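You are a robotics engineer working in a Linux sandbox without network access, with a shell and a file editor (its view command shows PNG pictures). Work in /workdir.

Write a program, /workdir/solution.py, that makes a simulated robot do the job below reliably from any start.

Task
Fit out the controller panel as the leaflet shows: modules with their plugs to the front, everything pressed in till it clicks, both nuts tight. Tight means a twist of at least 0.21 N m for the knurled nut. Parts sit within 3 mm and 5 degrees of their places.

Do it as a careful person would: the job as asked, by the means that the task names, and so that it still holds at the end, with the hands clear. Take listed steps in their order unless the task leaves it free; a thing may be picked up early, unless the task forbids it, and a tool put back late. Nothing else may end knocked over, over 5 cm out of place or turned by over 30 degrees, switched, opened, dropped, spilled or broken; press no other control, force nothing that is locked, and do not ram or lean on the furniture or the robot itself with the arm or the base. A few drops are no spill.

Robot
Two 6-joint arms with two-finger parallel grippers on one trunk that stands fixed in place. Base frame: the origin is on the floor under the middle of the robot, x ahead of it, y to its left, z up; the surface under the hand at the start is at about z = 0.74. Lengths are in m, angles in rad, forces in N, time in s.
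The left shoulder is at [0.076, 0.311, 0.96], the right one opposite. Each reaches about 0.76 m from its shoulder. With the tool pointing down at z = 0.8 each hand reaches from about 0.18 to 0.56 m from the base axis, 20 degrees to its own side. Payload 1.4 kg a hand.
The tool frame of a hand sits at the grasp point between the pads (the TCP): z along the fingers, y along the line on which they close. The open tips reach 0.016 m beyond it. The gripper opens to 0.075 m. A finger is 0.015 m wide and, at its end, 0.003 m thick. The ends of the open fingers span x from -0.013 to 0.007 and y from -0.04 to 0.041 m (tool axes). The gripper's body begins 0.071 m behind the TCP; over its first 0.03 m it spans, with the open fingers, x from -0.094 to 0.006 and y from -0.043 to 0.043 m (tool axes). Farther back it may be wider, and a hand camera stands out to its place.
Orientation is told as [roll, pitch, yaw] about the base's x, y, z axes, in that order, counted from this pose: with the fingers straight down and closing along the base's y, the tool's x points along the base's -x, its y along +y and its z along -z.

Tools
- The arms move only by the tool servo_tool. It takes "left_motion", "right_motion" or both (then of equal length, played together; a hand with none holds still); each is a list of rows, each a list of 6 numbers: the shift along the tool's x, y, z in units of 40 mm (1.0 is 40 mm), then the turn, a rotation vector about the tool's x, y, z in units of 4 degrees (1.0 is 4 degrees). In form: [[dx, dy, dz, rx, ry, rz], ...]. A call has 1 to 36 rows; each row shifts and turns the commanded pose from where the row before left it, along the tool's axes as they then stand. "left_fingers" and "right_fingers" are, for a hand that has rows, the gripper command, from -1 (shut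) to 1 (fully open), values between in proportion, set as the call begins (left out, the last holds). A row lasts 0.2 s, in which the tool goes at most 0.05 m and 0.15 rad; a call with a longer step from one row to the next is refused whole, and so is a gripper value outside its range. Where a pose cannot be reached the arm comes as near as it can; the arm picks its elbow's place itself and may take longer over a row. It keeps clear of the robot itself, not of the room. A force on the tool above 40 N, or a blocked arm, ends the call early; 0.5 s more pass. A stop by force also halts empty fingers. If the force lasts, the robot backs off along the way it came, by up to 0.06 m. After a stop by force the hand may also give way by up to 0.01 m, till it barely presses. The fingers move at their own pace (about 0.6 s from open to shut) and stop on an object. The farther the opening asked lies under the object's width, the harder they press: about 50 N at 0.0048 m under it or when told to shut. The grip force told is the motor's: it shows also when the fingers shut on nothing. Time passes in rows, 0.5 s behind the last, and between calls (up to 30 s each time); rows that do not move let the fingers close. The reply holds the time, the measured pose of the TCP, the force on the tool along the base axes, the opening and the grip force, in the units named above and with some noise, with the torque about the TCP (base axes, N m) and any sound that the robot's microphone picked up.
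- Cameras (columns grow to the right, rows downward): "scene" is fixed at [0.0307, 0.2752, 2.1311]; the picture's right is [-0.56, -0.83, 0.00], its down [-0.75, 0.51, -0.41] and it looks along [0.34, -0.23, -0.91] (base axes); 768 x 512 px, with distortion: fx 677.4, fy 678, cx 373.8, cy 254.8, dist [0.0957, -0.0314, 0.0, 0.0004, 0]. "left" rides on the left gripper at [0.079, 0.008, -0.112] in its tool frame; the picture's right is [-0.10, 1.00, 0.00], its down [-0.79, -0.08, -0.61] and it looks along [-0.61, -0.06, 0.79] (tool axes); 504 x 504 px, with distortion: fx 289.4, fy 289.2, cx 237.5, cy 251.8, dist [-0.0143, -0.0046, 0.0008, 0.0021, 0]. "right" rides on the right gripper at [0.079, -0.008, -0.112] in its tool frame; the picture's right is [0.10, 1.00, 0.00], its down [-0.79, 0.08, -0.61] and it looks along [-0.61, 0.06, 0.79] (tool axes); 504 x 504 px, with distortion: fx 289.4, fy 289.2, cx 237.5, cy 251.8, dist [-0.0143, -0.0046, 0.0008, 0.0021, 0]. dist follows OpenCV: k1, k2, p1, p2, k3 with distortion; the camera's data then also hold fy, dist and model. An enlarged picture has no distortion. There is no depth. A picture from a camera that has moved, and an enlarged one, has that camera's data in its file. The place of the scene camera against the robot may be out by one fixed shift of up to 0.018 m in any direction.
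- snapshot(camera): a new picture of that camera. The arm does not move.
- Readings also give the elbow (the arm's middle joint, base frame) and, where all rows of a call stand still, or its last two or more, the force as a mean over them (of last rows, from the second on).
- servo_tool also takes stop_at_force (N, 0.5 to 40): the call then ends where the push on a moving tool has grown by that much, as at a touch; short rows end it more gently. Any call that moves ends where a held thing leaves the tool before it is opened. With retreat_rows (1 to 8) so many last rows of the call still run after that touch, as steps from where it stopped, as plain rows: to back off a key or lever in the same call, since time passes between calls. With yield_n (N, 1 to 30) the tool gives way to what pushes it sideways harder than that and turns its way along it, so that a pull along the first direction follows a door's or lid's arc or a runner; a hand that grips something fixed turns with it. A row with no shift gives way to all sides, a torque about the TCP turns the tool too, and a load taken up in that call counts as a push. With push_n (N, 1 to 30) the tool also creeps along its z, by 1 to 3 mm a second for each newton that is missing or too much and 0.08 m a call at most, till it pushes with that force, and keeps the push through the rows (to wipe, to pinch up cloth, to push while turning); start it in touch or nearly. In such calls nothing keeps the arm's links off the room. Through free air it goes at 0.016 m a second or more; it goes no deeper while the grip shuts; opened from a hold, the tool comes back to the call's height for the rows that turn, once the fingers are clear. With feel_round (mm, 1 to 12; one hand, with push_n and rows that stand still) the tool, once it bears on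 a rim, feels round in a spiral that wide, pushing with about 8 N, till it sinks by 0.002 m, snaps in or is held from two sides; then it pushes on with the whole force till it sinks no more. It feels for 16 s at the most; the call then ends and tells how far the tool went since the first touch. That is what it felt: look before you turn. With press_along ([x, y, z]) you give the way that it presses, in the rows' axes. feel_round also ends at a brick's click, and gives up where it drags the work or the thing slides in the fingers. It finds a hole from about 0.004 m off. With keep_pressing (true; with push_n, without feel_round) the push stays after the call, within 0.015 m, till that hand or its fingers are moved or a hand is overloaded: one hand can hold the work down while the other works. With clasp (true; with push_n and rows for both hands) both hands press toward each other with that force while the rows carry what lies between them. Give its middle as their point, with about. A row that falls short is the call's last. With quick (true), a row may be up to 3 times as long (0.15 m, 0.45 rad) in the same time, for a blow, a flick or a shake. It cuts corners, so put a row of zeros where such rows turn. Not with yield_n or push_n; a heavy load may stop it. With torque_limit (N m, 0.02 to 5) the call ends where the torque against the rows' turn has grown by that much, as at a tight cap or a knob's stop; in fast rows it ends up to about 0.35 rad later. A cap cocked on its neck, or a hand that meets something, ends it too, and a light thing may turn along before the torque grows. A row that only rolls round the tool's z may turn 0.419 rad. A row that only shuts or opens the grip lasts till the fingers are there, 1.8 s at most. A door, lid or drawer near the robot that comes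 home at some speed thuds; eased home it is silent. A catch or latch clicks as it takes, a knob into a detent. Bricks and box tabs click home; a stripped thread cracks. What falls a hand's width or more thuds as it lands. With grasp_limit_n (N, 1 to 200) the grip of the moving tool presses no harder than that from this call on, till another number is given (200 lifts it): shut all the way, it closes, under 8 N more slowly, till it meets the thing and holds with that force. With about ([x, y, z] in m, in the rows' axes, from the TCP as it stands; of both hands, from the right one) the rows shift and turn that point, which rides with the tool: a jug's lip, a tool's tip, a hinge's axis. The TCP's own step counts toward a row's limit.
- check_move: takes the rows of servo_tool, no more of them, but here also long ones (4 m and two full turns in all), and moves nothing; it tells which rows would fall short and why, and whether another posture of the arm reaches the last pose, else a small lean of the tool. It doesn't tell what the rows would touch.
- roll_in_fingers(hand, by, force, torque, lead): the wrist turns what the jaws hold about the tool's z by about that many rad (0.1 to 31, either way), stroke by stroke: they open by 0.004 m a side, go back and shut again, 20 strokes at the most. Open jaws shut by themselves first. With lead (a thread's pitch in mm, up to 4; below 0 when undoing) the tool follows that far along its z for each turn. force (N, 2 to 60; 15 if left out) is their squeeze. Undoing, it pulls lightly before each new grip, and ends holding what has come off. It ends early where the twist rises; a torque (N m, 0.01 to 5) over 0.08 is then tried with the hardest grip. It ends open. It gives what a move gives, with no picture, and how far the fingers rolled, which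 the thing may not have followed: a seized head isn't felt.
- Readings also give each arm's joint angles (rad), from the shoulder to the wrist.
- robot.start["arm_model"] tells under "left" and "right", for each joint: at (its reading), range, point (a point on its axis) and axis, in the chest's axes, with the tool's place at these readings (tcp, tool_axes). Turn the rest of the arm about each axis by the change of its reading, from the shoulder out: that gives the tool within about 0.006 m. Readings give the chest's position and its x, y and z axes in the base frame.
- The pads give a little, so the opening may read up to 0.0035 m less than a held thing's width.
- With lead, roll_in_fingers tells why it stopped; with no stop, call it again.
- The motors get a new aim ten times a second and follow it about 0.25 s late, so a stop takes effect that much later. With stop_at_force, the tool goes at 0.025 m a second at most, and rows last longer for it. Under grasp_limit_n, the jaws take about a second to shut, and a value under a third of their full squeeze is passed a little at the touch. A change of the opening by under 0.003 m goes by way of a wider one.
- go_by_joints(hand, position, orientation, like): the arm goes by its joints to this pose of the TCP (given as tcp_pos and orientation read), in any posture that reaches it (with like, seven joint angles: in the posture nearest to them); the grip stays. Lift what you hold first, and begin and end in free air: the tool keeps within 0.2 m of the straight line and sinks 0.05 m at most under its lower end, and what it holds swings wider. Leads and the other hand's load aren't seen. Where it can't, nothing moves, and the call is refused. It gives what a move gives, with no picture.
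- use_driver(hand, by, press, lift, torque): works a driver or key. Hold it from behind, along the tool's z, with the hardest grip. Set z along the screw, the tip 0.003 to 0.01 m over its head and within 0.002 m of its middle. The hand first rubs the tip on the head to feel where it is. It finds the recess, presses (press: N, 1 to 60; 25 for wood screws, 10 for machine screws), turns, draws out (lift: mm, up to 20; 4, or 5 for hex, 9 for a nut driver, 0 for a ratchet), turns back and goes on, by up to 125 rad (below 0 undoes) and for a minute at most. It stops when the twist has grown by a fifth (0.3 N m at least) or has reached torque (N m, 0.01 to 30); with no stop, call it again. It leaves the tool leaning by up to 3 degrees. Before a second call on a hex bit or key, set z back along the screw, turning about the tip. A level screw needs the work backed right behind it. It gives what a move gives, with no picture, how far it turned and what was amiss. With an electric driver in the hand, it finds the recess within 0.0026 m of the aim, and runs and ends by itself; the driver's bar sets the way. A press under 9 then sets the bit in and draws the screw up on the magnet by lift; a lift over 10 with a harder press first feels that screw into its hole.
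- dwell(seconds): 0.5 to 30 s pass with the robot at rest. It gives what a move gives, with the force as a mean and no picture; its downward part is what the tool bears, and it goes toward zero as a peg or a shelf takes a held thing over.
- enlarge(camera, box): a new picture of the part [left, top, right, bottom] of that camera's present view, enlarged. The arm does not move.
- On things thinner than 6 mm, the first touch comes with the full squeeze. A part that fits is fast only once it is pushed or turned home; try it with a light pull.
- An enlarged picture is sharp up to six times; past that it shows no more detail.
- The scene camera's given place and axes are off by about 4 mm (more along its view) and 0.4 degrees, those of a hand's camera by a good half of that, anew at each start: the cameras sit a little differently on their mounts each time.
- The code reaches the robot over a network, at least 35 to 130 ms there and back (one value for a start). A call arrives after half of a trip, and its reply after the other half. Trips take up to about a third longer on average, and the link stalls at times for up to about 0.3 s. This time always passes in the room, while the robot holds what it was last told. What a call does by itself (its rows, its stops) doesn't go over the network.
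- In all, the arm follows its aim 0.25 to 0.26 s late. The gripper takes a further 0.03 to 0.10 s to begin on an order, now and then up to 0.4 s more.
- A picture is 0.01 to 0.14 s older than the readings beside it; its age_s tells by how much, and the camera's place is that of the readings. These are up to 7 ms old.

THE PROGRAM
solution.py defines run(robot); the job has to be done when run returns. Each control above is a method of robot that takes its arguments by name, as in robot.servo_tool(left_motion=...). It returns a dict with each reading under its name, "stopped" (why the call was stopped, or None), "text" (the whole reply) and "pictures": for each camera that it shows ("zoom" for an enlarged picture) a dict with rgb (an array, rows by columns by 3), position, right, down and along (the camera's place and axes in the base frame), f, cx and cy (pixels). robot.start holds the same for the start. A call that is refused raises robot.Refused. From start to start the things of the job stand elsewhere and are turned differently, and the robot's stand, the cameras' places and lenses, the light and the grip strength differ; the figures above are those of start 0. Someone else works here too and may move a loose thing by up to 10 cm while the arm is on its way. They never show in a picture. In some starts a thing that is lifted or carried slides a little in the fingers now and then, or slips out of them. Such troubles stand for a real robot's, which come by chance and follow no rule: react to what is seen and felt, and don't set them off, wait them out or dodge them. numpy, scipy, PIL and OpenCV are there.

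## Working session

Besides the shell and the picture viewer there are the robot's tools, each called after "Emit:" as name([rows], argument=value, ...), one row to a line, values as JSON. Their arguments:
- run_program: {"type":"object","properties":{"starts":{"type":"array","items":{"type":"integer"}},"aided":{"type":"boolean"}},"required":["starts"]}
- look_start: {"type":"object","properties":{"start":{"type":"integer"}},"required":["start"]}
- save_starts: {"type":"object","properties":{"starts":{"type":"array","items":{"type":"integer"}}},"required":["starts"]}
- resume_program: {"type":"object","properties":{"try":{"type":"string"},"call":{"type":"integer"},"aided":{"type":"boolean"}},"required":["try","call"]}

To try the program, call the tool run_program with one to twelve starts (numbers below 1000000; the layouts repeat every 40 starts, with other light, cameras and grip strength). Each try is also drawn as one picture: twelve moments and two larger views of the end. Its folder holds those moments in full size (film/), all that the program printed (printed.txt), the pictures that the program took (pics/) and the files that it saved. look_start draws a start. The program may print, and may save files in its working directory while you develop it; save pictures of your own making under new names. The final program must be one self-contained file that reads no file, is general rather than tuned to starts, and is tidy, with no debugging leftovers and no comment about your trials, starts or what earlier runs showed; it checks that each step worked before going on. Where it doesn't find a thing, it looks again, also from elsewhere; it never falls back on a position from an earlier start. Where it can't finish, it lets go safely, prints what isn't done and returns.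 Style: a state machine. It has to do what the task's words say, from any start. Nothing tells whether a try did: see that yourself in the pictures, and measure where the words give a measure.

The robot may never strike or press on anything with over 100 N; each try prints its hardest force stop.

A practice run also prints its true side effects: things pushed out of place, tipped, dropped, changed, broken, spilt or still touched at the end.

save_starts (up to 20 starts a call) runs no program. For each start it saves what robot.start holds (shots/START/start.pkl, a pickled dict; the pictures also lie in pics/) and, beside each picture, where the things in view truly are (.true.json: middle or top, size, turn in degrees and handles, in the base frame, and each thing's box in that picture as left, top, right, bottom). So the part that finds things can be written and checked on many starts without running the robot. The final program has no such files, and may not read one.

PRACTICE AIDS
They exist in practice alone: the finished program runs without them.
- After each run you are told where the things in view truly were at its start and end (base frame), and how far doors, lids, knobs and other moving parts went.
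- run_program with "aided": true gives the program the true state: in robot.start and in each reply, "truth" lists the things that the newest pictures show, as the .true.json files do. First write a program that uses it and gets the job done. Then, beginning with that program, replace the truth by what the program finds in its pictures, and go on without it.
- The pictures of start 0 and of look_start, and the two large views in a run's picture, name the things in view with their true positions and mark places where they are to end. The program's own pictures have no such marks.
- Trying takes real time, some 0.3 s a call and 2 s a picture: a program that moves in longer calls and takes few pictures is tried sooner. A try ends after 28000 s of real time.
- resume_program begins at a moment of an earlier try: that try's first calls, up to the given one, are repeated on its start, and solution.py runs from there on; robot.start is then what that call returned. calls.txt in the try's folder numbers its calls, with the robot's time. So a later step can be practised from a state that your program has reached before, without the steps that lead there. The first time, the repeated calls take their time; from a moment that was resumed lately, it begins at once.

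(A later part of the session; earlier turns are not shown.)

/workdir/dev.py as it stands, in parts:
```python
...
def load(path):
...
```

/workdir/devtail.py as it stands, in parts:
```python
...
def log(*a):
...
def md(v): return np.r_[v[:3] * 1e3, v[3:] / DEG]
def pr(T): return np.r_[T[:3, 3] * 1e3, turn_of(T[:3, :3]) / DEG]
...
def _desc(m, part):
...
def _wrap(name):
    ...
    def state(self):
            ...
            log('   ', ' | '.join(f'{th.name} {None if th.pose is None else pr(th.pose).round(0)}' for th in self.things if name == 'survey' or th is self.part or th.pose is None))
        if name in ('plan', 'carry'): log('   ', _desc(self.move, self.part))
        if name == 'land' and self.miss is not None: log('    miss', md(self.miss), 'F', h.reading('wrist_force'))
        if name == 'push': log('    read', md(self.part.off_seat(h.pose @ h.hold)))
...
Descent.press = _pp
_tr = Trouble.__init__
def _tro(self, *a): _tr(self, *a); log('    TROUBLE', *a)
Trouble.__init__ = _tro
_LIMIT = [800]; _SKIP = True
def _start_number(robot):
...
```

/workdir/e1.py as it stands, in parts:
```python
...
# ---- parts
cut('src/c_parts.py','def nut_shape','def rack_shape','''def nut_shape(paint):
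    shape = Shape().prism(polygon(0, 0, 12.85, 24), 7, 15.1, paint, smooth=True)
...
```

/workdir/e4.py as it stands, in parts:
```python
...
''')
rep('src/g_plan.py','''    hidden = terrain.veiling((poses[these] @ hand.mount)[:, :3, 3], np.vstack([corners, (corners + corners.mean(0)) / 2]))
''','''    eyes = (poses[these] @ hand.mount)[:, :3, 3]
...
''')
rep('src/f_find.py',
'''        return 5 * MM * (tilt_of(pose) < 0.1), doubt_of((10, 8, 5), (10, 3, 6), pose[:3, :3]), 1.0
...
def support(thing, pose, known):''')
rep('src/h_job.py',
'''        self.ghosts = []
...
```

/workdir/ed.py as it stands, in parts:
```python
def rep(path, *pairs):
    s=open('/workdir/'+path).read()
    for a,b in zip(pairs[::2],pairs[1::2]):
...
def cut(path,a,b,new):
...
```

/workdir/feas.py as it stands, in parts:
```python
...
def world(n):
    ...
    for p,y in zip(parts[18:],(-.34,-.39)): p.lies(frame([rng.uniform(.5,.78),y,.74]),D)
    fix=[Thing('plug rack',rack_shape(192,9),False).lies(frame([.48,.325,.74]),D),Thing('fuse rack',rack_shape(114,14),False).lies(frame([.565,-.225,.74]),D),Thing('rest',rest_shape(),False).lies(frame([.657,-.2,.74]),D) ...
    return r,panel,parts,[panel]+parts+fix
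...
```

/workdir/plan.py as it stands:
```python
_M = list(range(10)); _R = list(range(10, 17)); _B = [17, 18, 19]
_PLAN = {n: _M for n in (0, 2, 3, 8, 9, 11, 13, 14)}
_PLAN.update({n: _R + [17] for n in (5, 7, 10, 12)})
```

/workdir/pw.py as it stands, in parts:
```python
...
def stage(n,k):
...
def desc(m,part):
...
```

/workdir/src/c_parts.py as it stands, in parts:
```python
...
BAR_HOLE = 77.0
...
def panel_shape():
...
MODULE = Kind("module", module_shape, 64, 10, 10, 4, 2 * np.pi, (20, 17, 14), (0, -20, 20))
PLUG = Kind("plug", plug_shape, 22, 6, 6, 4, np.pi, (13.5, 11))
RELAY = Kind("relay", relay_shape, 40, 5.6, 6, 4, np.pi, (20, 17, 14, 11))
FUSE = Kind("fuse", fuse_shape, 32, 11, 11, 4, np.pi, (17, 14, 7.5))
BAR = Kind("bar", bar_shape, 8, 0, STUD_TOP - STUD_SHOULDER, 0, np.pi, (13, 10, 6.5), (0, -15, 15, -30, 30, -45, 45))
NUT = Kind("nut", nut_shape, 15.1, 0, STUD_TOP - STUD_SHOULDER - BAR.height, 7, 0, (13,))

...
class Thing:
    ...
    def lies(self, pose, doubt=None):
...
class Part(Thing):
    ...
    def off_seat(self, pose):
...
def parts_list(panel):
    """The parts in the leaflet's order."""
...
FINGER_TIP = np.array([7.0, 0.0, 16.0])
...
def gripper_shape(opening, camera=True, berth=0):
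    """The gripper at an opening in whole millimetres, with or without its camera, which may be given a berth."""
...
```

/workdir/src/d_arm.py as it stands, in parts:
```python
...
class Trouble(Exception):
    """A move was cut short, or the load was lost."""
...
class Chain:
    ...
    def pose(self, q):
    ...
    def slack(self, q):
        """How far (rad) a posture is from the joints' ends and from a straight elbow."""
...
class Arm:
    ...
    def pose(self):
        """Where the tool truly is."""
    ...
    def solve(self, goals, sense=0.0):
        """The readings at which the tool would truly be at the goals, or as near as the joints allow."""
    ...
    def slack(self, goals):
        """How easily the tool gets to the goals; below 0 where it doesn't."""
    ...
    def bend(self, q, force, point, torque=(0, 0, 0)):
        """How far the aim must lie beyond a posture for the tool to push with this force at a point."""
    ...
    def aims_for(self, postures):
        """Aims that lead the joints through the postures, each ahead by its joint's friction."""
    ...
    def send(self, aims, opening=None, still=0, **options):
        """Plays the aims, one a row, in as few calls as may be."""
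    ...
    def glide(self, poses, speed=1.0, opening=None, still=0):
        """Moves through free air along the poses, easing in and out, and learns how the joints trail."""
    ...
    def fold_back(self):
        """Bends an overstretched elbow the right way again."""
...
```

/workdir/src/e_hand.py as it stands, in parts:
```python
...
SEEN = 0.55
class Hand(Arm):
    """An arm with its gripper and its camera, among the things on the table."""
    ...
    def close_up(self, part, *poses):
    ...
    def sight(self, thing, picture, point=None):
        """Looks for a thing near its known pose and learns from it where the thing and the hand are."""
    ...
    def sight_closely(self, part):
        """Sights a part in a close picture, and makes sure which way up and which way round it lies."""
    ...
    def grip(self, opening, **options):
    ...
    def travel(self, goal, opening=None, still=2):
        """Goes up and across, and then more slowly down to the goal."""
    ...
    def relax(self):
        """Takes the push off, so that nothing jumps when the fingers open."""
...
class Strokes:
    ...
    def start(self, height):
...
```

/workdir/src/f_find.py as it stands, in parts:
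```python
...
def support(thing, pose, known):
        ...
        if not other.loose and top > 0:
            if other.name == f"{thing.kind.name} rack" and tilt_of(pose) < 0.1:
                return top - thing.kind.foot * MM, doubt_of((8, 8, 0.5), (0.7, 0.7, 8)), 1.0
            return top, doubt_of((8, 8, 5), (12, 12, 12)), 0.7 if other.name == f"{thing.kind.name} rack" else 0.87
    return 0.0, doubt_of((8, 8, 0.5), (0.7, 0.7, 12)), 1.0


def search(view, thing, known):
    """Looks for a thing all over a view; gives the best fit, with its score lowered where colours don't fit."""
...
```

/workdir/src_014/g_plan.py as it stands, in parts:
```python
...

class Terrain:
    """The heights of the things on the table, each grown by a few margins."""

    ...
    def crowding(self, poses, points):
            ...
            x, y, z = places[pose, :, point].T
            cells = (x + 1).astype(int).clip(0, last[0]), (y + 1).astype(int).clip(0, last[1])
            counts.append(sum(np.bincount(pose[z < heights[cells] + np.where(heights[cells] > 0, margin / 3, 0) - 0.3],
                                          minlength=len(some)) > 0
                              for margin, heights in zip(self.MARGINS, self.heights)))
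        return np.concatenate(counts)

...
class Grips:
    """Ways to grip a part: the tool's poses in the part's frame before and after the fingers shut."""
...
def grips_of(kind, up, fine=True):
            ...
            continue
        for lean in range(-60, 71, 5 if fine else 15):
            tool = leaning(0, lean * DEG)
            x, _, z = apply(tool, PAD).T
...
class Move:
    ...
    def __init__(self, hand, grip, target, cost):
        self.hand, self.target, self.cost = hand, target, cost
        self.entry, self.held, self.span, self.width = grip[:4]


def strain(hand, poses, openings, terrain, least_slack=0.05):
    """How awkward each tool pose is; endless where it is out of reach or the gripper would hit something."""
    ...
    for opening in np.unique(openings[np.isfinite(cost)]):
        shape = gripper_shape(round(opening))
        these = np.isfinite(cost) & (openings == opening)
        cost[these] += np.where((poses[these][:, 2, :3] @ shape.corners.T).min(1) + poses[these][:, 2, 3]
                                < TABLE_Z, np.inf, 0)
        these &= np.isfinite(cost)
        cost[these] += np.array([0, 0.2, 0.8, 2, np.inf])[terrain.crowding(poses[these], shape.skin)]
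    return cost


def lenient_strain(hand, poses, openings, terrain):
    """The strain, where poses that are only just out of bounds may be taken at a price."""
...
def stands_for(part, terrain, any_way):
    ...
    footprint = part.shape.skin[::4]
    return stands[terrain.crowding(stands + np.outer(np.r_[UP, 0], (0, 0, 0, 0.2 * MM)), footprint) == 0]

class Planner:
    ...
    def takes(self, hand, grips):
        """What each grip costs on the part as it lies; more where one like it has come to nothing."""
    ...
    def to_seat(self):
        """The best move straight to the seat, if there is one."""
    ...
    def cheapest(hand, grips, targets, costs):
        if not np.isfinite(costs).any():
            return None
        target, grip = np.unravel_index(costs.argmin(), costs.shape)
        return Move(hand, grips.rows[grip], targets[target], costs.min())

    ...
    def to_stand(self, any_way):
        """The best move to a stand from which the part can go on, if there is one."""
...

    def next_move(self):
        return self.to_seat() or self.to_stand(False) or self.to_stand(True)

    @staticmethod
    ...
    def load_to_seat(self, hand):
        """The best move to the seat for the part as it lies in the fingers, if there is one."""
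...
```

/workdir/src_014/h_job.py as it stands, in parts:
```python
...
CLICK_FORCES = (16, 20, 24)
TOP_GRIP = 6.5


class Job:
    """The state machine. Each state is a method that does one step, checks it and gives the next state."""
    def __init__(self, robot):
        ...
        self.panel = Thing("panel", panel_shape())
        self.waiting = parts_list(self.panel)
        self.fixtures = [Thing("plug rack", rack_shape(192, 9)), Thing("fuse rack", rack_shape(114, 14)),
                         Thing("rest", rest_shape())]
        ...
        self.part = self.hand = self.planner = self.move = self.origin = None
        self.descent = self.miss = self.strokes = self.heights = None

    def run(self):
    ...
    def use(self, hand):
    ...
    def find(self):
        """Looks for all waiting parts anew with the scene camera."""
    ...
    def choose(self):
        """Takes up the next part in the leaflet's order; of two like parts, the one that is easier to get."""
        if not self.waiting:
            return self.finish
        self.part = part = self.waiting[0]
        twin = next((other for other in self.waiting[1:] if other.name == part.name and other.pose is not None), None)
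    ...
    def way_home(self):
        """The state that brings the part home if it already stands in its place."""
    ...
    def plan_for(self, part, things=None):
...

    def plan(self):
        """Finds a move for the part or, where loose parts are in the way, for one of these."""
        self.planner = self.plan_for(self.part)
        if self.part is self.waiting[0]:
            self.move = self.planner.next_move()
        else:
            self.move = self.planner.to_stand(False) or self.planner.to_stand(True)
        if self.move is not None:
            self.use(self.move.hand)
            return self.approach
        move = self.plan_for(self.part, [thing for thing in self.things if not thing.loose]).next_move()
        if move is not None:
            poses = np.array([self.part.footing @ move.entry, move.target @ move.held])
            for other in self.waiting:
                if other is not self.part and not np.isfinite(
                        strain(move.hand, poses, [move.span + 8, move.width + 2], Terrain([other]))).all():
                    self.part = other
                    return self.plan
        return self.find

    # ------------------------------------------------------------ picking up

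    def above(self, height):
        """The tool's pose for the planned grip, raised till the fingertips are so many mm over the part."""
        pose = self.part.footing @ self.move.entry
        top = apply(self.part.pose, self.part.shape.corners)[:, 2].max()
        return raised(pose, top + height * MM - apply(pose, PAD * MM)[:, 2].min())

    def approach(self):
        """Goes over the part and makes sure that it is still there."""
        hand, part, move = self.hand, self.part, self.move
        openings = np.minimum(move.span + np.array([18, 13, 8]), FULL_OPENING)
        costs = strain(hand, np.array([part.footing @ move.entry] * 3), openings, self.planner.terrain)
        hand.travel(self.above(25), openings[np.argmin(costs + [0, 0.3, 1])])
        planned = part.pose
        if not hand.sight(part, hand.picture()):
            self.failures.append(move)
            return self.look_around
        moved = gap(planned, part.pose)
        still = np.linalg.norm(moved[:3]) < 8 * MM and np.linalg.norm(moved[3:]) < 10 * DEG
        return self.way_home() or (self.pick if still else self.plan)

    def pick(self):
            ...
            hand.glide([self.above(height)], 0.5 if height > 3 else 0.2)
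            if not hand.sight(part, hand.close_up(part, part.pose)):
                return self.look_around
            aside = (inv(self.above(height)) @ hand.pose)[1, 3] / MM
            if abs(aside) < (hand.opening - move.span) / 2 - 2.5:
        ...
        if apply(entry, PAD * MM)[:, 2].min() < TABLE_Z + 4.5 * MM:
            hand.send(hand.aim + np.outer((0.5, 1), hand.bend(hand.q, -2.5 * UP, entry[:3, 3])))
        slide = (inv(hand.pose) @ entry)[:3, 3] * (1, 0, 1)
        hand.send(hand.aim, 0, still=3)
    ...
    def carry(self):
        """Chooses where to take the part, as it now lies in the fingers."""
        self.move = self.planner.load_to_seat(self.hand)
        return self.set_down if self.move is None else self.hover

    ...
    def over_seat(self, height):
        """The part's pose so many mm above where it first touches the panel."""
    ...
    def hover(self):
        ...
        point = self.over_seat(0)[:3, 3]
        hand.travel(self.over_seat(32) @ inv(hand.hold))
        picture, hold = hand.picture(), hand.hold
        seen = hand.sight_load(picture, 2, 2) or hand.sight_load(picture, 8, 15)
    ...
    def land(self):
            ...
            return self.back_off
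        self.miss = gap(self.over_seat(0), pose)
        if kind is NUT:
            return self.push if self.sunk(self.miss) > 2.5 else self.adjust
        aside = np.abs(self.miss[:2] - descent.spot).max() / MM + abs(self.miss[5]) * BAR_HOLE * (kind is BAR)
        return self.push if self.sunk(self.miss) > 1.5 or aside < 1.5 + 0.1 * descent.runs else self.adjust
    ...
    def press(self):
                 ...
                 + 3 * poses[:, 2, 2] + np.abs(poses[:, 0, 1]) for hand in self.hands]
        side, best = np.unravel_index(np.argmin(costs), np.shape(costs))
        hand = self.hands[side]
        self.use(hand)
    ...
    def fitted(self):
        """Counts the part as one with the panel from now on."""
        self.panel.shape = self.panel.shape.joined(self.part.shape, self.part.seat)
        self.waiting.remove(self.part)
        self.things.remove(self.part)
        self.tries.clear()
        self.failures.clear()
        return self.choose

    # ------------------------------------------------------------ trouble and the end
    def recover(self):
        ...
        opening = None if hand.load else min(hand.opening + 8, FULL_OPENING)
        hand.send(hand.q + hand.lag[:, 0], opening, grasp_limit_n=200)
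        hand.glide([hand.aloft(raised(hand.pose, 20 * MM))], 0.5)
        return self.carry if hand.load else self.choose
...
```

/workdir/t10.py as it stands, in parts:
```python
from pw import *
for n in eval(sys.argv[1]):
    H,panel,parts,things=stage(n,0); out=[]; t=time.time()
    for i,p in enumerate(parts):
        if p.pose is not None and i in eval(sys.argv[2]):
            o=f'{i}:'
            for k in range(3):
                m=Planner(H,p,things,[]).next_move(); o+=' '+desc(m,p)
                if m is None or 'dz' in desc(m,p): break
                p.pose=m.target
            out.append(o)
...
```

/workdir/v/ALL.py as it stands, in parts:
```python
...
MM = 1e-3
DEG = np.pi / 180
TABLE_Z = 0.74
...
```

```bash
cd /workdir; cat > /tmp/e2.py <<'EOF'
import sys; sys.path.insert(0,'/workdir')
from ed import *
rep('src/f_find.py','''            if other.name == f"{thing.kind.name} rack" and tilt_of(pose) < 0.1:
                return top - thing.kind.foot * MM, doubt_of((8, 8, 0.5), (0.7, 0.7, 8)), 1.0
            return top, doubt_of((8, 8, 5), (12, 12, 12)), 0.7 if other.name == f"{thing.kind.name} rack" else 0.87
''','''            own_rack = other.name == f"{thing.kind.name} rack"
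            if own_rack and tilt_of(pose) < 0.1:
                return top - thing.kind.foot * MM, doubt_of((8, 8, 0.5), (0.7, 0.7, 8)), 1.0
            return top, doubt_of((8, 8, 5), (12, 12, 12)), 0.7 if own_rack else 0.87
''')
rep('src/g_plan.py',
'''            cells = (x + 1).astype(int).clip(0, last[0]), (y + 1).astype(int).clip(0, last[1])
            counts.append(sum(np.bincount(pose[z < heights[cells] + np.where(heights[cells] > 0, margin / 3, 0) - 0.3],
                                          minlength=len(some)) > 0
                              for margin, heights in zip(self.MARGINS, self.heights)))
''','''            cells = (x + 1).astype(int).clip(0, last[0]), (y + 1).astype(int).clip(0, last[1])
            counts.append(sum(np.bincount(pose[(heights[cells] > 0) & (z < heights[cells] + margin / 3 - 0.3)],
                                          minlength=len(some)) > 0
                              for margin, heights in zip(self.MARGINS, self.heights)))
''',
'''        shape = gripper_shape(round(opening))
        these = np.isfinite(cost) & (openings == opening)
        cost[these] += np.where((poses[these][:, 2, :3] @ shape.corners.T).min(1) + poses[these][:, 2, 3]
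                                < TABLE_Z, np.inf, 0)
        these &= np.isfinite(cost)
        cost[these] += np.array([0, 0.2, 0.8, 2, np.inf])[terrain.crowding(poses[these], shape.skin)]
''','''        these = np.isfinite(cost) & (openings == opening)
        lowest = (poses[these][:, 2, :3] @ gripper_shape(round(opening)).corners.T).min(1) + poses[these][:, 2, 3]
        cost[these] += np.where(lowest < TABLE_Z, np.inf, 0)
        these &= np.isfinite(cost)
        crowding = terrain.crowding(poses[these], gripper_shape(round(opening), berth=CAMERA_BERTH).skin)
        cost[these] += np.array([0, 0.2, 0.8, 2, np.inf])[crowding]
''',
'''class Terrain:
''','''CAMERA_BERTH = 6


class Terrain:
''',
'''terrain.crowding(stands + np.outer(np.r_[UP, 0], (0, 0, 0, 0.2 * MM)), footprint) == 0]''','''terrain.crowding(stands, footprint) == 0]''')
rep('feas.py','frame([.657,-.2,.74])','frame([.657,-.235,.74])')
EOF
python /tmp/e2.py; (python t10.py "range(0,10)" "range(20)" > v/t10a.txt &  python t10.py "range(10,20)" "range(20)" > v/t10b.txt; wait); python - <<'EOF'
import re
for l in open('/workdir/v/t10a.txt').readlines()+open('/workdir/v/t10b.txt').readlines():
    parts=l.split(' | '); out=[]
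    for p in parts:
        cs=[float(c) for c in re.findall(r' c([\d.]+)',p)]
        if 'NONE' in p or (cs and max(cs)>5.5): out.append(p.strip())
    print(l.split()[0],' | '.join(out))
EOF
```

```text
0 1: l55@0>-0 a6,0 d17 sk20 dz6 c7.4 | 17: r45@47>90 a-1,0 d13 sk45 dz8 c6.4
1 19: NONE 5s
2 17: r50@-42>90 a3,0 d13 sk45 dz8 c6.3
3 1: l55@2>-0 a6,0 d17 sk20 dz6 c8.4 | 17: r45@-34>90 a1,0 d13 sk45 dz8 c6.3
4 17: NONE | 18: r55@-0>-30 a4,-0 d13 ST(0.36,-0.12) c6.9 l20@-30>-0 a-4,-0 d13 dz7 c0.3
5 
6 
7 1: l65@6>-0 a18,0 d20 dz6 c6.3 | 3: l60@-23>-0 a8,0 d17 dz6 c6.4 | 17: r50@47>90 a-3,0 d13 sk45 dz8 c5.7 | 19: r55@-0>60 a4,-0 d13 ST(0.36,-0.24) c6.3 r30@60>-0 a-2,-0 d13 dz7 c0.6 3s
8 1: l50@-23>-0 a-12,0 d20 dz6 c5.8 | 17: r50@53>90 a-1,0 d10 sk30 dz8 c6.1 | 19: NONE 4s
9 1: l70@-6>-0 a10,0 d14 sk20 dz6 c7.1 | 3: l60@-27>-0 a8,0 d17 dz6 c5.9 | 17: r45@56>90 a-1,0 d13 sk30 dz8 c6.0 | 18: r55@-0>-30 a4,-0 d13 ST(0.36,-0.12) c5.6 l20@-30>-0 a-4,-0 d13 dz7 c0.3
10 17: r55@52>90 a-3,0 d10 sk45 dz8 c8.1 | 18: NONE
11 
12 19: NONE 5s
13 17: r50@48>90 a-3,0 d13 sk45 dz8 c5.6 | 19: r55@-15>45 a4,-1 d13 ST(0.36,-0.24) c5.6 r30@60>-0 a-2,-0 d13 dz7 c0.6 3s
14 1: l55@-0>-0 a-11,0 d17 sk20 dz6 c10.8 | 3: l55@5>-0 a6,0 d17 dz6 c6.5 | 17: r50@41>90 a-3,0 d13 sk45 dz8 c5.6
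15 
16 17: r50@50>90 a-3,0 d13 sk45 dz8 c5.7
17 17: r45@34>90 a-1,0 d13 sk45 dz8 c6.6
18 17: r50@36>90 a26,-0 d6 sk45 dz8 c10.8
19 17: r55@41>90 a53,-0 d6 sk45 dz0 c13.3 | 19: NONE 4s
```

```bash
cd /workdir; python - <<'EOF'
import re,glob
res={}
for f in sorted(glob.glob('runs/01[1-4]_start*/log.txt')):
    n=int(re.search(r'start(\d+)',f)[1])
    for l in open(f):
        if 'plug rack' in l and 'brass nut' in l and '|' in l:
            nuts=re.findall(r'(brass nut|steel bar|rest|panel) \[([^\]]*)\]',l)
            res[n]=' | '.join(a[:5]+' '+' '.join(b.split()[:3 if 'bar' in a else 2]) for a,b in nuts); break
for n in sorted(res): print(n,res[n])
EOF
```

```text
0 panel 564. 26. | rest 650. -239. | steel 657. -259. 750. | brass 552. -339. | brass 718. -380.
1 panel 571. 29. | rest 659. -234. | steel 671. -246. 746. | brass 562. -355. | brass 673. -372.
2 panel 565. 48. | rest 652. -217. | steel 662. -216. 750. | brass 633. -369. | brass 424. -288.
3 panel 565. 40. | rest 649. -225. | steel 670. -263. 744. | brass 609. -373. | brass 555. -348.
5 panel 583. 25. | rest 668. -239. | steel 675. -260. 750. | brass 622. -300. | brass 575. -354.
6 panel 569. 35. | steel 643. -226. 744. | brass 552. -305. | brass 593. -379.
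7 panel 587. 35. | rest 673. -229. | steel 687. -251. 750. | brass 624. -277. | brass 570. -364.
8 panel 577. 41. | rest 663. -223. | steel 681. -249. 745. | brass 440. -226. | brass 621. -311.
9 panel 588. 16. | rest 674. -248. | steel 679. -288. 745. | brass 607. -341. | brass 444. -256.
10 panel 564. 38. | rest 650. -226. | steel 686. -247. 744. | brass 545. -336. | brass 534. -385.
11 panel 592. 22. | steel 670. -244. 745. | brass 612. -310. | brass 768. -272.
12 panel 573. 41. | rest 657. -225. | steel 670. -140. 744. | brass 579. -358. | brass 566. -299.
13 panel 551. 29. | rest 639. -235. | steel 649. -273. 744. | brass 543. -369. | brass 595. -294.
14 panel 575. 15. | rest 660. -250. | steel 667. -268. 750. | brass 725. -289. | brass 547. -366.
17 panel 585. 29. | rest 670. -235. | steel 700. -276. 746. | brass 577. -318. | brass 550. -396.
18 panel 588. 38. | rest 674. -227. | steel 725. -243. 742. | brass 567. -343. | brass 676. -377.
```

```bash
cd /workdir; cat > t12.py <<'EOF'
from pw import *
H,panel,parts,things=stage(0,18)
h=H[1]; print('shoulder',h.chain.points[0]*1e3,h.chain.points[1]*1e3,'links',np.linalg.norm(np.diff(h.chain.points[1:5],axis=0),axis=1)*1e3, 'tool-centre',np.linalg.norm(h.chain.tool[:3,3]-h.chain.centre)*1e3, h.chain.low,h.chain.high)
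p=parts[18]; parts[19].pose=None
for x in np.arange(.73,.80,.005):
    p.pose=frame([x,-.311,.74]); m=Planner(H,p,things,[]).next_move(); print(round(x-.076,3),desc(m,p))
    if m is None: break
for lean in (45,50,55,60,65,70):
    xs=np.arange(.6,.9,.001); tool=leaning(0,lean*DEG)
    P=np.array([frame([x,-.311,.745])@shift(*-apply(tool,FINGER_TIP))@tool for x in xs])
    print(lean,xs[h.slack(P)>.05].max()-.076, 'lowest',(apply(P[0],gripper_shape(0).corners)[:,2].min()-.74)*1e3)
EOF
python t12.py; python - <<'EOF'
import json,numpy as np
for n in range(20):
    T=json.load(open(f'/workdir/shots/{n}/pics/000_scene.true.json'))['things']
    d=[(min(np.hypot(t['centre'][0]-.076,t['centre'][1]-s*.311) for s in (1,-1)),t['name'][:8]) for t in T]
    d.sort(reverse=True); print(n,[(round(a,3),b) for a,b in d[:2]],end='; ')
EOF
```

```text
shoulder [  59.9 -300.   919.1] [  76.9 -310.6  960. ] links [263.96 252.2   83.92] tool-centre 172.06748310910606 [-2.58 -1.54  0.03 -1.54  0.03 -2.06] [3.02 2.06 3.05 1.54 3.11 2.06]
0.654 r55@15>-45 a4,1 d13 ST(0.36,-0.12) c5.2
0.659 r55@15>-45 a4,1 d13 ST(0.36,-0.12) c5.2
0.664 r55@15>-45 a4,1 d13 ST(0.36,-0.12) c5.5
0.669 r55@15>-45 a4,1 d13 ST(0.36,-0.12) c5.7
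0.674 r55@15>-45 a4,1 d13 ST(0.36,-0.12) c6.0
0.679 r55@15>-45 a4,1 d13 ST(0.36,-0.12) c6.4
0.684 r55@-0>-30 a4,-0 d13 ST(0.36,-0.12) c7.1
0.689 r55@-0>-30 a4,-0 d13 ST(0.36,-0.12) c7.5
0.694 NONE
45 0.6590000000000001 lowest 5.000000000000004
50 0.6770000000000002 lowest 5.000000000000004
55 0.6940000000000002 lowest 4.273810995695904
60 0.7080000000000002 lowest -10.66951278268624
65 0.7210000000000002 lowest -25.49358210728192
70 0.7310000000000002 lowest -40.08557685951264
0 [(np.float64(0.673), 'processo'), (np.float64(0.606), 'safety m')]; 1 [(np.float64(0.602), 'output m'), (np.float64(0.599), 'hold-dow')]; 2 [(np.float64(0.668), 'processo'), (np.float64(0.598), 'hold-dow')]; 3 [(np.float64(0.687), 'processo'), (np.float64(0.603), 'hold-dow')]; 4 [(np.float64(0.703), 'hold-dow'), (np.float64(0.595), 'processo')]; 5 [(np.float64(0.594), 'hold-dow'), (np.float64(0.583), 'processo')]; 6 [(np.float64(0.611), 'input mo'), (np.float64(0.607), 'processo')]; 7 [(np.float64(0.683), 'processo'), (np.float64(0.677), 'input mo')]; 8 [(np.float64(0.647), 'processo'), (np.float64(0.62), 'input mo')]; 9 [(np.float64(0.708), 'processo'), (np.float64(0.673), 'input mo')]; 10 [(np.float64(0.624), 'hold-dow'), (np.float64(0.617), 'processo')]; 11 [(np.float64(0.605), 'processo'), (np.float64(0.586), 'input mo')]; 12 [(np.float64(0.655), 'processo'), (np.float64(0.63), 'input mo')]; 13 [(np.float64(0.616), 'input mo'), (np.float64(0.594), 'processo')]; 14 [(np.float64(0.701), 'processo'), (np.float64(0.682), 'input mo')]; 15 [(np.float64(0.587), 'input mo'), (np.float64(0.587), 'hold-dow')]; 16 [(np.float64(0.691), 'processo'), (np.float64(0.597), 'input mo')]; 17 [(np.float64(0.617), 'hold-dow'), (np.float64(0.599), 'safety m')]; 18 [(np.float64(0.639), 'hold-dow'), (np.float64(0.593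), 'processo')]; 19 [(np.float64(0.638), 'hold-dow'), (np.float64(0.618), 'safety m')]; 
```

```bash
cd /workdir; python - <<'EOF'
import json,numpy as np
for n in range(20):
    T=json.load(open(f'/workdir/shots/{n}/pics/000_scene.true.json'))['things']
    for t in T:
        if 'bar' in t['name']:
            c=np.array(t['centre']); a=np.radians(t['yaw']); d=np.array([np.cos(a),np.sin(a)]); r=c[:2]-[.076,-.311]
            ang=np.degrees(np.arccos(abs(d@r)/np.linalg.norm(r)))
            print(n,(c*1e3).round(),'yaw',t['yaw'],'to radial',round(ang),'holes',[round(float(np.linalg.norm(r+s*.077*d)),3) for s in (1,-1)],t.get('size'))
EOF
```

```text
0 [ 667. -255.  754.] yaw -88.0 to radial 87 holes [0.594, 0.603] [0.182, 0.022, 0.008]
1 [ 671. -246.  751.] yaw -128.0 to radial 46 holes [0.548, 0.655] [0.182, 0.022, 0.008]
2 [ 669. -234.  754.] yaw -87.0 to radial 86 holes [0.597, 0.609] [0.182, 0.022, 0.008]
3 [ 678. -272.  754.] yaw -79.0 to radial 83 holes [0.618, 0.598] [0.182, 0.022, 0.008]
4 [ 773. -217.  744.] yaw -97.0 to radial 75 holes [0.688, 0.727] [0.182, 0.022, 0.008]
5 [ 667. -255.  754.] yaw -87.0 to radial 88 holes [0.595, 0.602] [0.182, 0.022, 0.008]
6 [ 643. -232.  754.] yaw -91.0 to radial 81 holes [0.566, 0.589] [0.182, 0.022, 0.008]
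7 [ 673. -257.  754.] yaw -88.0 to radial 87 holes [0.6, 0.609] [0.182, 0.022, 0.008]
8 [ 676. -254.  754.] yaw -97.0 to radial 78 holes [0.591, 0.624] [0.182, 0.022, 0.008]
9 [ 663. -273.  754.] yaw -94.0 to radial 82 holes [0.583, 0.603] [0.182, 0.022, 0.008]
10 [ 697. -254.  749.] yaw -83.0 to radial 88 holes [0.631, 0.626] [0.182, 0.022, 0.008]
11 [ 647. -233.  754.] yaw -91.0 to radial 81 holes [0.57, 0.593] [0.182, 0.022, 0.008]
12 [ 670. -152.  751.] yaw -111.0 to radial 54 holes [0.573, 0.663] [0.182, 0.022, 0.008]
13 [ 667. -271.  754.] yaw -87.0 to radial 89 holes [0.596, 0.598] [0.182, 0.022, 0.008]
14 [ 667. -253.  754.] yaw -94.0 to radial 80 holes [0.586, 0.611] [0.182, 0.022, 0.008]
15 [ 660. -249.  754.] yaw -90.0 to radial 84 holes [0.584, 0.6] [0.182, 0.022, 0.008]
16 [ 664. -238.  754.] yaw -85.0 to radial 88 holes [0.595, 0.6] [0.182, 0.022, 0.008]
17 [ 692. -277.  749.] yaw -101.0 to radial 76 holes [0.603, 0.64] [0.182, 0.022, 0.008]
18 [ 712. -250.  744.] yaw -99.0 to radial 76 holes [0.624, 0.662] [0.182, 0.022, 0.008]
19 [ 708. -222.  744.] yaw -94.0 to radial 78 holes [0.627, 0.659] [0.182, 0.022, 0.008]
```

Emit:
look_start(start=4)

```text
t: 0.0
left_tcp_pos: [0.2669, 0.4632, 0.9891]
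left_orientation: [0.016, 0.0, 0.003]
left_wrist_force: [0.2, -1.0, 0.1]
left_wrist_torque: [0.02, 0.01, 0.01]
left_opening: 0.075
left_finger_force: 0.1
left_joint angles: [-0.571, 0.094, 0.0, 1.689, 1.349, 1.583, -0.567]
left_elbow: [0.0981, 0.324, 1.223]
right_tcp_pos: [0.3105, -0.1354, 0.994]
right_orientation: [0.007, -0.028, 0.002]
right_wrist_force: [0.5, 0.1, -0.1]
right_wrist_torque: [-0.03, -0.01, -0.03]
right_opening: 0.075
right_finger_force: 0.0
right_joint angles: [0.513, 0.225, 0.0, 1.513, 1.375, 1.578, 0.511]
right_elbow: [0.1289, -0.2612, 1.2169]
chest position: [0.0002, -0.0001, 0.9599]
chest axes: [[1.0, -0.0004, 0.0], [0.0004, 1.0, 0.0], [0.0, 0.0, 1.0]]
pictures: runs/015_start4/pics/000_scene.png, runs/015_start4/pics/000_right.png, runs/015_start4/pics/000_left.png
```

View /workdir/runs/015_start4/pics/000_scene.png

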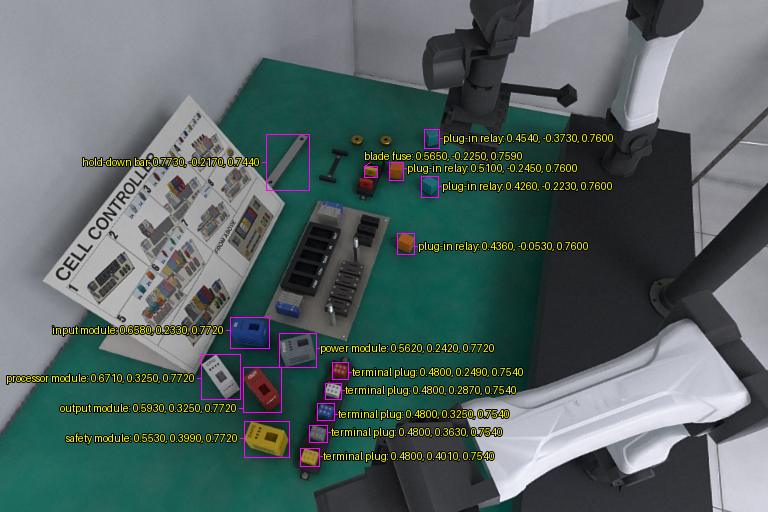

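```bash
cd /workdir; cat > /tmp/e3.py <<'EOF'
import sys; sys.path.insert(0,'/workdir')
from ed import *
rep('src/c_parts.py','7, 0, (13,))','7, 0, (13, 8))')
rep('src/g_plan.py',
'''        for lean in range(-60, 71, 5 if fine else 15):
''','''        for lean in [*range(-60, 71, 5), 57.5] if fine else range(-60, 71, 15):
''',
'''        self.hand, self.target, self.cost = hand, target, cost
        self.entry, self.held, self.span, self.width = grip[:4]
''','''        self.hand, self.grip, self.target, self.cost = hand, grip, target, cost
        self.entry, self.held, self.span, self.width = grip[:4]

    @property
    def skew(self):
        return np.linalg.norm(gap(self.entry, self.held)[3:])
''',
'''    def next_move(self):
        return self.to_seat() or self.to_stand(False) or self.to_stand(True)
''','''    def move_aside(self):
        return self.to_stand(False) or self.to_stand(True)

    def next_move(self):
        return self.to_seat() or self.move_aside()

    def hindrance(self, move):
        """What a move that was planned among other things costs among these."""
        leaving = strain(move.hand, (move.target @ move.held)[None], move.width + 2, self.terrain)
        return (self.takes(move.hand, Grips([move.grip])) + leaving)[0]
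''')
open('/workdir/src/g_plan.py','a').write('''

class Drag:
    """A pull on the bar, with the shut fingertips in one of its holes, that leaves it nearer and easier to grip."""

    def __init__(self, hands, bar, terrain):
        self.bar = bar
        options = []
        for hand, side in itertools.product(hands, (-1, 1)):
            hole = np.array([side * BAR_HOLE, 0, BAR.height - 3]) * MM
            spot = apply(bar.pose, hole)
            outward = unit((spot - hand.chain.points[1]) * (1, 1, 0))
            tools = np.array([self.tip_down(np.arctan2(outward[1], outward[0]), lean * DEG, roll * DEG)
                              for lean in np.arange(40, 61, 2.5) for roll in (0, -60, 60)])
            costs = strain(hand, frame(spot) @ tools, 0, terrain) + np.abs(tools[:, 2, 1])
            for veer, length in itertools.product(range(-45, 46, 15), (50, 75, 100)):
                pull = -turned_about(UP, veer * DEG, outward) * length * MM
                trail = self.trail(hole, pull)
                cost = (costs + strain(hand, frame(spot + pull) @ tools, 0, terrain) + 40 * pull @ outward
                        + np.array([0, 0.1, 0.3, 0.6, 3])[terrain.crowding(trail, bar.shape.skin)].max()
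                        + 10 * np.linalg.norm(spot - hand.chain.points[1]))
                options.append((cost.min(), hand, hole, tools[cost.argmin()], pull))
        self.cost, self.hand, self.hole, self.tool, self.pull = min(options, key=lambda option: option[0])

    @staticmethod
    def tip_down(heading, lean, roll):
        """The tool's pose about the lowest corner of its shut fingertips."""
        tool = leaning(heading, lean) @ yawed(roll)
        return shift(*-apply(tool, FINGER_TIP + (0, 2.9 * np.sign(-tool[2, 1].round(3)), 0))) @ tool

    def trail(self, hole, pull):
        """The bar's poses as it trails behind the hole."""
        poses = [self.bar.footing]
        for _ in range(5):
            spot, tail = apply(poses[-1], [hole, hole * (-0.55, 0, 1)])
            swing = angle_about(UP, spot - tail, spot + pull / 5 - tail)
            poses.append(nudged(poses[-1], np.r_[pull / 5, UP * swing], spot))
        return np.array(poses[1:])

    def start(self, height):
        return frame(apply(self.bar.pose, self.hole) - 2 * MM * unit(self.pull) + height * MM * UP) @ self.tool

    def run(self):
        hand, spot = self.hand, apply(self.bar.pose, self.hole)
        shares = np.r_[0, 0, np.linspace(0, 1, 16), 1]
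        postures = hand.solve(np.array([frame(share * self.pull) @ self.start(0) for share in shares]))
        forces = [-min(3 + 3 * i, 9) * UP + np.clip(i - 2, 0, 6) * unit(self.pull) for i in range(len(shares))]
        hand.send(hand.aims_for(postures) + [hand.bend(q, force, spot + share * self.pull)
                                             for q, force, share in zip(postures, forces, shares)])
        hand.relax()
        self.bar.lies(self.trail(self.hole, self.pull)[-1], doubt_of((15, 15, 1), (2, 2, 10)))
''')
rep('src/h_job.py',
'''TOP_GRIP = 6.5
''','''TOP_GRIP = 6.5
AWKWARD = 6.0
''',
'''        self.waiting = parts_list(self.panel)
''','''        self.parts = parts_list(self.panel)
        self.waiting = list(self.parts)
        self.done = []
''',
'''        self.descent = self.miss = self.strokes = self.heights = None
''','''        self.descent = self.miss = self.tug = self.strokes = self.heights = None
        self.inspected = False
''',
'''        if not self.waiting:
            return self.finish
        self.part = part''','''        if any(hand.popped for hand in self.hands):
            return self.inspect
        if not self.waiting:
            return self.finish
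        if self.waiting[0].kind is BAR and not self.inspected:
            return self.inspect
        self.part = part''')
cut('src/h_job.py','    def plan(self):','    # ------------------------------------------------------------ picking up','''    def plan(self):
        """Finds a move for the next part. Where that is awkward, the bar is pulled nearer or room is made first."""
        self.part = part = self.waiting[0]
        self.planner = self.plan_for(part)
        self.move = move = self.planner.next_move()
        flat = apply(part.pose, part.shape.corners)[:, 2].max() < TABLE_Z + 11 * MM
        if part.kind is BAR and (move is None or flat and move.skew > 20 * DEG and self.tries["drag"] < 3):
            self.tug = Drag(self.hands, part, self.planner.terrain)
            if np.isfinite(self.tug.cost):
                return self.drag
        if move is None or move.cost > AWKWARD and self.tries["set_down"] < 3:
            self.make_room(np.inf if move is None else move.cost)
        return self.find if self.move is None else self.approach

    def make_room(self, cost):
        """Where a much easier move is barred by loose parts, plans to take the worst of these out of the way."""
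        easy = self.plan_for(self.part, [thing for thing in self.things if not thing.loose]).next_move()
        if easy is None or easy.cost > cost - 2.5:
            return
        least = self.plan_for(self.part, []).hindrance(easy)
        harms = {other: self.plan_for(self.part, [other]).hindrance(easy) - least
                 for other in self.waiting[1:] if other.pose is not None}
        for other in sorted((other for other in harms if harms[other] > 0.8), key=harms.get, reverse=True):
            planner = self.plan_for(other)
            move = planner.move_aside()
            if move is not None and move.cost < cost + 3:
                self.part, self.planner, self.move = other, planner, move
                return

    def drag(self):
        """Pulls the bar nearer and looks where it has got to."""
        hand, part, tug = self.tug.hand, self.part, self.tug
        self.use(hand)
        hand.travel(tug.start(28), 0)
        for height, picture in ((10, hand.picture), (2, lambda: hand.close_up(part, part.pose))):
            if not hand.sight(part, picture()):
                return self.look_around
            hand.glide([tug.start(height)], 0.25)
        tug.run()
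        hand.glide([raised(hand.pose, 35 * MM)], 0.4, FULL_OPENING)
        return self.choose if hand.sight(part, hand.picture()) else self.look_around

''')
rep('src/h_job.py',
'''        hand, part, move = self.hand, self.part, self.move
        openings =''','''        hand, part, move = self.move.hand, self.part, self.move
        self.use(hand)
        openings =''',
'''        planned = part.pose
        if not hand.sight(part, hand.picture()):
            self.failures.append(move)
            return self.look_around
        moved = gap(planned, part.pose)
        still = np.linalg.norm(moved[:3]) < 8 * MM and np.linalg.norm(moved[3:]) < 10 * DEG
        return self.way_home() or (self.pick if still else self.plan)
''','''        self.origin = part.pose
        if not hand.sight(part, hand.picture()):
            self.failures.append(move)
            return self.look_around
        return self.way_home() or (self.plan if self.has_moved(8, 10) else self.pick)

    def has_moved(self, shifts, turns):
        """Whether the part lies more than so many mm or degrees from where the move was planned for it."""
        moved = gap(self.origin, self.part.pose)
        return np.linalg.norm(moved[:3]) > shifts * MM or np.linalg.norm(moved[3:]) > turns * DEG
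''',
'''            if not hand.sight(part, hand.close_up(part, part.pose)):
                return self.look_around
            aside =''','''            if not hand.sight_closely(part):
                return self.look_around
            if self.has_moved(15, 20):
                return self.plan
            aside =''',
'''            hand.send(hand.aim + np.outer((0.5, 1), hand.bend(hand.q, -2.5 * UP, entry[:3, 3])))
''','''            force = -UP * (8 if part.kind is BAR else 2.5)
            hand.send(hand.aim + np.outer((0.5, 1), hand.bend(hand.q, force, entry[:3, 3])))
''',
'''        self.move = self.planner.load_to_seat(self.hand)
''','''        self.move = self.planner.load_to_seat(self.hand) if self.part is self.waiting[0] else None
''',
'''        hand.travel(self.over_seat(32) @ inv(hand.hold))
''','''        steps = np.array([(0, 0, 32), (0, -14, 32), (0, 14, 32), (0, 0, 50), (0, 0, 70)])
        poses = np.array([shift(*self.panel.pose[:3, :3] @ step) @ self.over_seat(0) for step in steps])
        costs = (self.planner.terrain.crowding(poses, part.shape.skin) + [0, 0.3, 0.3, 1.2, 1.8]
                 + lenient_strain(hand, poses @ inv(hand.hold), round(hand.opening), self.planner.terrain))
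        hand.travel(poses[costs.argmin()] @ inv(hand.hold))
''',
'''        self.miss = gap(self.over_seat(0), pose)
        if kind is NUT:''','''        self.miss = gap(self.over_seat(0), pose)
        if np.linalg.norm(self.miss[:2]) > 12 * MM or self.miss[2] > 10 * MM:
            return self.back_off
        if kind is NUT:''',
'''        side, best = np.unravel_index(np.argmin(costs), np.shape(costs))
''','''        if not np.isfinite(costs).any():
            return self.plan
        side, best = np.unravel_index(np.argmin(costs), np.shape(costs))
''',
'''        self.panel.shape = self.panel.shape.joined(self.part.shape, self.part.seat)
        self.waiting.remove(self.part)
        self.things.remove(self.part)
        self.tries.clear()
        self.failures.clear()
        return self.choose
''','''        self.done.append(self.part)
        self.assemble(self.done)
        self.waiting.remove(self.part)
        self.things.remove(self.part)
        self.tries.clear()
        self.failures.clear()
        return self.choose

    def assemble(self, parts):
        self.panel.shape = functools.reduce(lambda shape, part: shape.joined(part.shape, part.seat), parts,
                                            panel_shape())

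    def inspect(self):
        """Looks over the parts that have clicked in, and puts those that have come loose back on the list."""
        plugged = [part.colour for part in self.done if part.kind is PLUG]
        bare = [part for part in self.done if part.kind.foot and not (part.kind is MODULE and part.colour in plugged)]
        for _, (*row,) in itertools.groupby(bare, lambda part: part.kind):
            aside = np.mean([part.seat[1, 3] for part in row]) / MM
            hand = self.hands[0 if aside > 0 else 1]
            self.use(hand)
            hand.travel(self.panel.pose @ shift(-90, aside, 135) @ leaning(0, 20 * DEG), FULL_OPENING, 3)
            hand.sight(self.panel, hand.picture())
            for part in row:
                self.assemble([other for other in self.done if other is not part])
                if not self.still_home(part):
                    self.done.remove(part)
                    self.things.append(part)
                    self.waiting = sorted(self.waiting + [part], key=self.parts.index)
                self.assemble(self.done)
        for hand in self.hands:
            hand.popped = False
        self.inspected = all(part in self.done for part in self.parts if part.kind.foot)
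        return self.choose

    def still_home(self, part):
        """Whether a part is still pressed in; if not, notes where it is."""
        hand, seat = self.hand, part.goal
        picture = hand.close_up(part, seat, raised(seat, 10 * MM))
        hand.sight(self.panel, picture, seat[:3, 3])
        fit = hand.find(part, picture, raised(seat, 1.5 * MM), doubt_of((0.7, 0.7, 3), 1.5), seat[:3, 3])
        part.lies(fit.pose if fit.score > SEEN else None, doubt_of(2, 2))
        return fit.count < 30 or fit.score > 0.3 and (fit.score < SEEN or part.off_seat(fit.pose)[2] < 2.6 * MM)
''',
'''        hand.send(hand.q + hand.lag[:, 0], opening, grasp_limit_n=200)
''','''        if hand.overstretched:
            hand.fold_back()
        hand.send(hand.q + hand.lag[:, 0], opening, grasp_limit_n=200)
''')
EOF
python /tmp/e3.py; cat > t13.py <<'EOF'
"""plans through the Job's own plan state"""
from pw import *
from feas import world
NUTS={0:[(552,-339),(718,-380)],1:[(562,-355),(673,-372)],2:[(633,-369),(424,-288)],3:[(609,-373),(555,-348)],5:[(622,-300),(575,-354)],6:[(552,-305),(593,-379)],7:[(624,-277),(570,-364)],8:[(440,-226),(621,-311)],9:[(607,-341),(444,-256)],10:[(545,-336),(534,-385)],11:[(612,-310),(768,-272)],12:[(579,-358),(566,-299)],13:[(543,-369),(595,-294)],14:[(725,-289),(547,-366)],17:[(577,-318),(550,-396)],18:[(567,-343),(676,-377)],4:[(640,-340),(580,-370)]}
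def job(n):
    r,panel,parts,things=world(n); j=Job(r); j.panel.lies(panel.pose,panel.doubt)
    for a,b in zip(j.parts+j.fixtures,parts+things[-3:]): a.lies(b.pose,b.doubt)
    for p,xy in zip(j.parts[18:],NUTS.get(n,NUTS[3])): p.pose=frame([xy[0]*1e-3,xy[1]*1e-3,.74])
    return j
if __name__=='__main__':
  for n in eval(sys.argv[1]):
    j=job(n); out=[]; t=time.time()
    for i,p in enumerate(j.parts):
        if p.pose is not None and i in eval(sys.argv[2]):
            o=f'{i}:'; worst=0
            for k in range(6):
                s=j.plan().__name__
                if s=='drag':
                    g=j.tug; o+=f' DRAG {g.hand.side[0]} lean{np.degrees(np.arccos(-g.tool[2,2])):.0f} roll{np.degrees(np.arcsin(g.tool[2,1])):.0f} pull{(g.pull[:2]*1e3).round()}'; p.pose=g.trail(g.hole,g.pull)[-1]; j.tries['drag']+=1; worst=9; continue
                m=j.move; o+=(' ' if j.part is p else f' [{j.part.name}] ')+desc(m,j.part); worst=max(worst,9 if m is None else m.cost)
                if m is None or 'dz' in desc(m,j.part): break
                j.part.pose=m.target; j.tries['set_down']+=1
            if worst>5.8: out.append(o)
        j.part=p; j.fitted()
    print(n,' | '.join(out),f'{time.time()-t:.0f}s',flush=True)
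EOF
(python t13.py "range(0,10)" "range(20)" > v/t10a.txt 2>&1 &  python t13.py "range(10,20)" "range(20)" > v/t10b.txt 2>&1; wait); cat v/t10a.txt v/t10b.txt
```

```text
0  8s
1  5s
2  4s
3 1: [yellow module] l35@-0>-0 a0,0 d20 ST(0.36,-0.12) c4.9 l58@-18>-0 a7,0 d17 dz6 c6.7 | 17: r45@-34>90 a1,0 d13 sk45 dz8 c6.3 6s
4 17: DRAG r lean55 roll45 pull[-97. -25.] DRAG r lean40 roll0 pull[-100.    5.] r50@22>90 a-1,0 d6 dz0 c4.2 6s
5 17: r45@48>90 a-1,0 d13 sk45 dz8 c6.4 5s
6  5s
7 1: l65@6>-0 a18,0 d20 dz6 c6.3 | 3: l60@-23>-0 a8,0 d17 dz6 c6.4 | 17: r45@47>90 a-1,0 d13 sk45 dz8 c6.6 4s
8 1: l50@-23>-0 a-12,0 d20 dz6 c5.8 3s
9 1: l70@-6>-0 a10,0 d14 sk20 dz6 c7.1 | 3: l60@-27>-0 a8,0 d17 dz6 c5.9 4s
10 17: r55@52>90 a-3,0 d10 sk45 dz8 c7.5 6s
11 19: r55@-0>60 a2,-0 d8 ST(0.36,-0.24) c9.4 r30@60>-0 a-2,-0 d13 dz7 c0.6 5s
12  5s
13 17: r55@63>90 a-4,0 d13 sk30 dz8 c5.8 5s
14 17: r45@56>90 a-1,0 d13 sk30 dz8 c6.0 5s
15 17: r45@60>90 a-1,0 d13 sk30 dz8 c6.1 5s
16 17: r45@50>90 a-1,0 d13 sk45 dz8 c6.3 4s
17 17: r45@34>90 a-1,0 d13 sk45 dz8 c6.6 5s
18 17: DRAG r lean45 roll0 pull[-44. -24.] DRAG r lean40 roll0 pull[-95.  32.] r50@25>90 a-1,0 d6 dz0 c4.1 5s
19 17: DRAG r lean45 roll0 pull[-100.   -2.] r45@45>90 a0,-0 d7 dz0 c5.2 4s
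```

```bash
cd /workdir; cat > /tmp/e4.py <<'EOF'
import sys; sys.path.insert(0,'/workdir')
from ed import *
cut('src/h_job.py','''        plugged = [part''','''            self.use(hand)
            hand.travel(self.panel.pose @ shift(-90''','''        self.inspected = not any(part.kind.foot for part in self.waiting)
        plugged = [part.colour for part in self.done if part.kind is PLUG]
        bare = [part for part in self.done if not (part.kind is MODULE and part.colour in plugged)]
        for row in filter(None, ([part for part in bare if part.kind is kind] for kind in (MODULE, PLUG, RELAY, FUSE))):
            aside = np.mean([part.seat[1, 3] for part in row]) / MM
            hand = self.hands[0 if aside > -10 else 1]
''')
rep('src/h_job.py','''        self.inspected = all(part in self.done for part in self.parts if part.kind.foot)
''','')
rep('devtail.py',"_LIMIT = [800]","_LIMIT = [2700]",
"        if name in ('plan', 'carry'): log('   ', _desc(self.move, self.part))\n",
"        if name in ('plan', 'carry'): log('   ', self.part.name, _desc(self.move, self.part))\n        if nxt == self.drag: log('    tug', self.tug.hand.side, 'tool', pr(self.tug.tool), 'pull', self.tug.pull * 1e3, 'bar', pr(self.part.pose))\n        if name == 'drag' and self.part.pose is not None: log('    bar now', pr(self.part.pose))\n",
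"_tr = Trouble.__init__","""_sh = Job.still_home
def _shm(self, part):
    ok = _sh(self, part); log('    still home', part.name, ok, None if part.pose is None else md(part.off_seat(part.pose))); return ok
Job.still_home = _shm
_sc = Hand.sight_closely
def _scl(self, part):
    a = part.pose; ok = _sc(self, part)
    if np.linalg.norm(gap(a, part.pose)[3:]) > .5: log('    ATTITUDE changed', md(gap(a, part.pose)))
    return ok
Hand.sight_closely = _scl
_tr = Trouble.__init__""")
EOF
python /tmp/e4.py; echo '_M = list(range(10)); _R = list(range(10, 17)); _B = [17, 18, 19]
_PLAN = {}' > plan.py; python build.py starts.py plan.py devtail.py; time python fake.py 2>&1 | tail -12; grep -c . /tmp/fake/log.txt; grep -n 'still home\|TROUBLE\|GIVING' /tmp/fake/log.txt | head -20; python t13.py "[0,14]" "range(5)" | cat; sed -i 's/worst>5.8/worst>float(sys.argv[3])/' t13.py;  python t13.py "[0,14]" "range(5)" 0
```

```text
2613 lines
gave up on steel bar
gave up on brass nut
gave up on brass nut
The panel is fitted out.
[1214 1592s] !!!! GIVING UP on brass nut
[1216 1595s] == choose brass nut
[1216 1595s] == finish brass nut

1202
716:[556 698s]     still home grey plug True [0.  0.  1.5 0.  0.  0. ]
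719:[557 698s]     still home white plug True [0.  0.  1.5 0.  0.  0. ]
722:[558 698s]     still home yellow plug True [0.  0.  1.5 0.  0.  0. ]
725:[559 698s]     still home blue plug True [0.  0.  1.5 0.  0.  0. ]
728:[560 698s]     still home red plug True [0.  0.  1.5 0.  0.  0. ]
732:[563 700s]     still home orange relay True [0.  0.  1.5 0.  0.  0. ]
735:[564 700s]     still home teal relay True [0.  0.  1.5 0.  0.  0. ]
738:[565 700s]     still home teal relay True [0.  0.  1.5 0.  0.  0. ]
741:[566 700s]     still home orange relay True [0.  0.  1.5 0.  0.  0. ]
745:[570 708s]     still home yellow fuse True [0.  0.  1.5 0.  0.  0. ]
748:[571 708s]     still home green fuse True [0.  0.  1.5 0.  0.  0. ]
751:[572 708s]     still home red fuse True [0.  0.  1.5 0.  0.  0. ]
884:[754 971s] !!!! GIVING UP on steel bar
1042:[984 1284s] !!!! GIVING UP on brass nut
1200:[1214 1592s] !!!! GIVING UP on brass nut
0  2s
14  2s
0 0: l35@17>-0 a0,0 d20 dz0 c0.4 | 1: [red module] l25@-13>-0 a-3,0 d20 ST(0.36,0.00) c4.6 l60@-20>-0 a8,0 d17 dz6 c4.6 | 2: l50@-7>-0 a5,0 d20 dz6 c3.5 | 3: l50@15>-0 a5,0 d20 dz6 c4.2 | 4: r40@-0>-0 a2,0 d20 dz6 c3.3 2s
14 0: l35@-13>-0 a0,0 d20 dz0 c0.4 | 1: [red module] l40@17>-60 a2,0 d20 ST(0.36,-0.24) c5.1 l70@20>-0 a10,0 d14 dz6 c5.6 | 2: l50@30>-0 a5,0 d20 dz6 c3.5 | 3: l60@5>-0 a8,0 d17 dz6 c5.7 | 4: r40@-60>-0 a2,0 d20 dz6 c3.3 2s
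real	1m45.758s
user	1m39.740s
sys	0m3.516s
```

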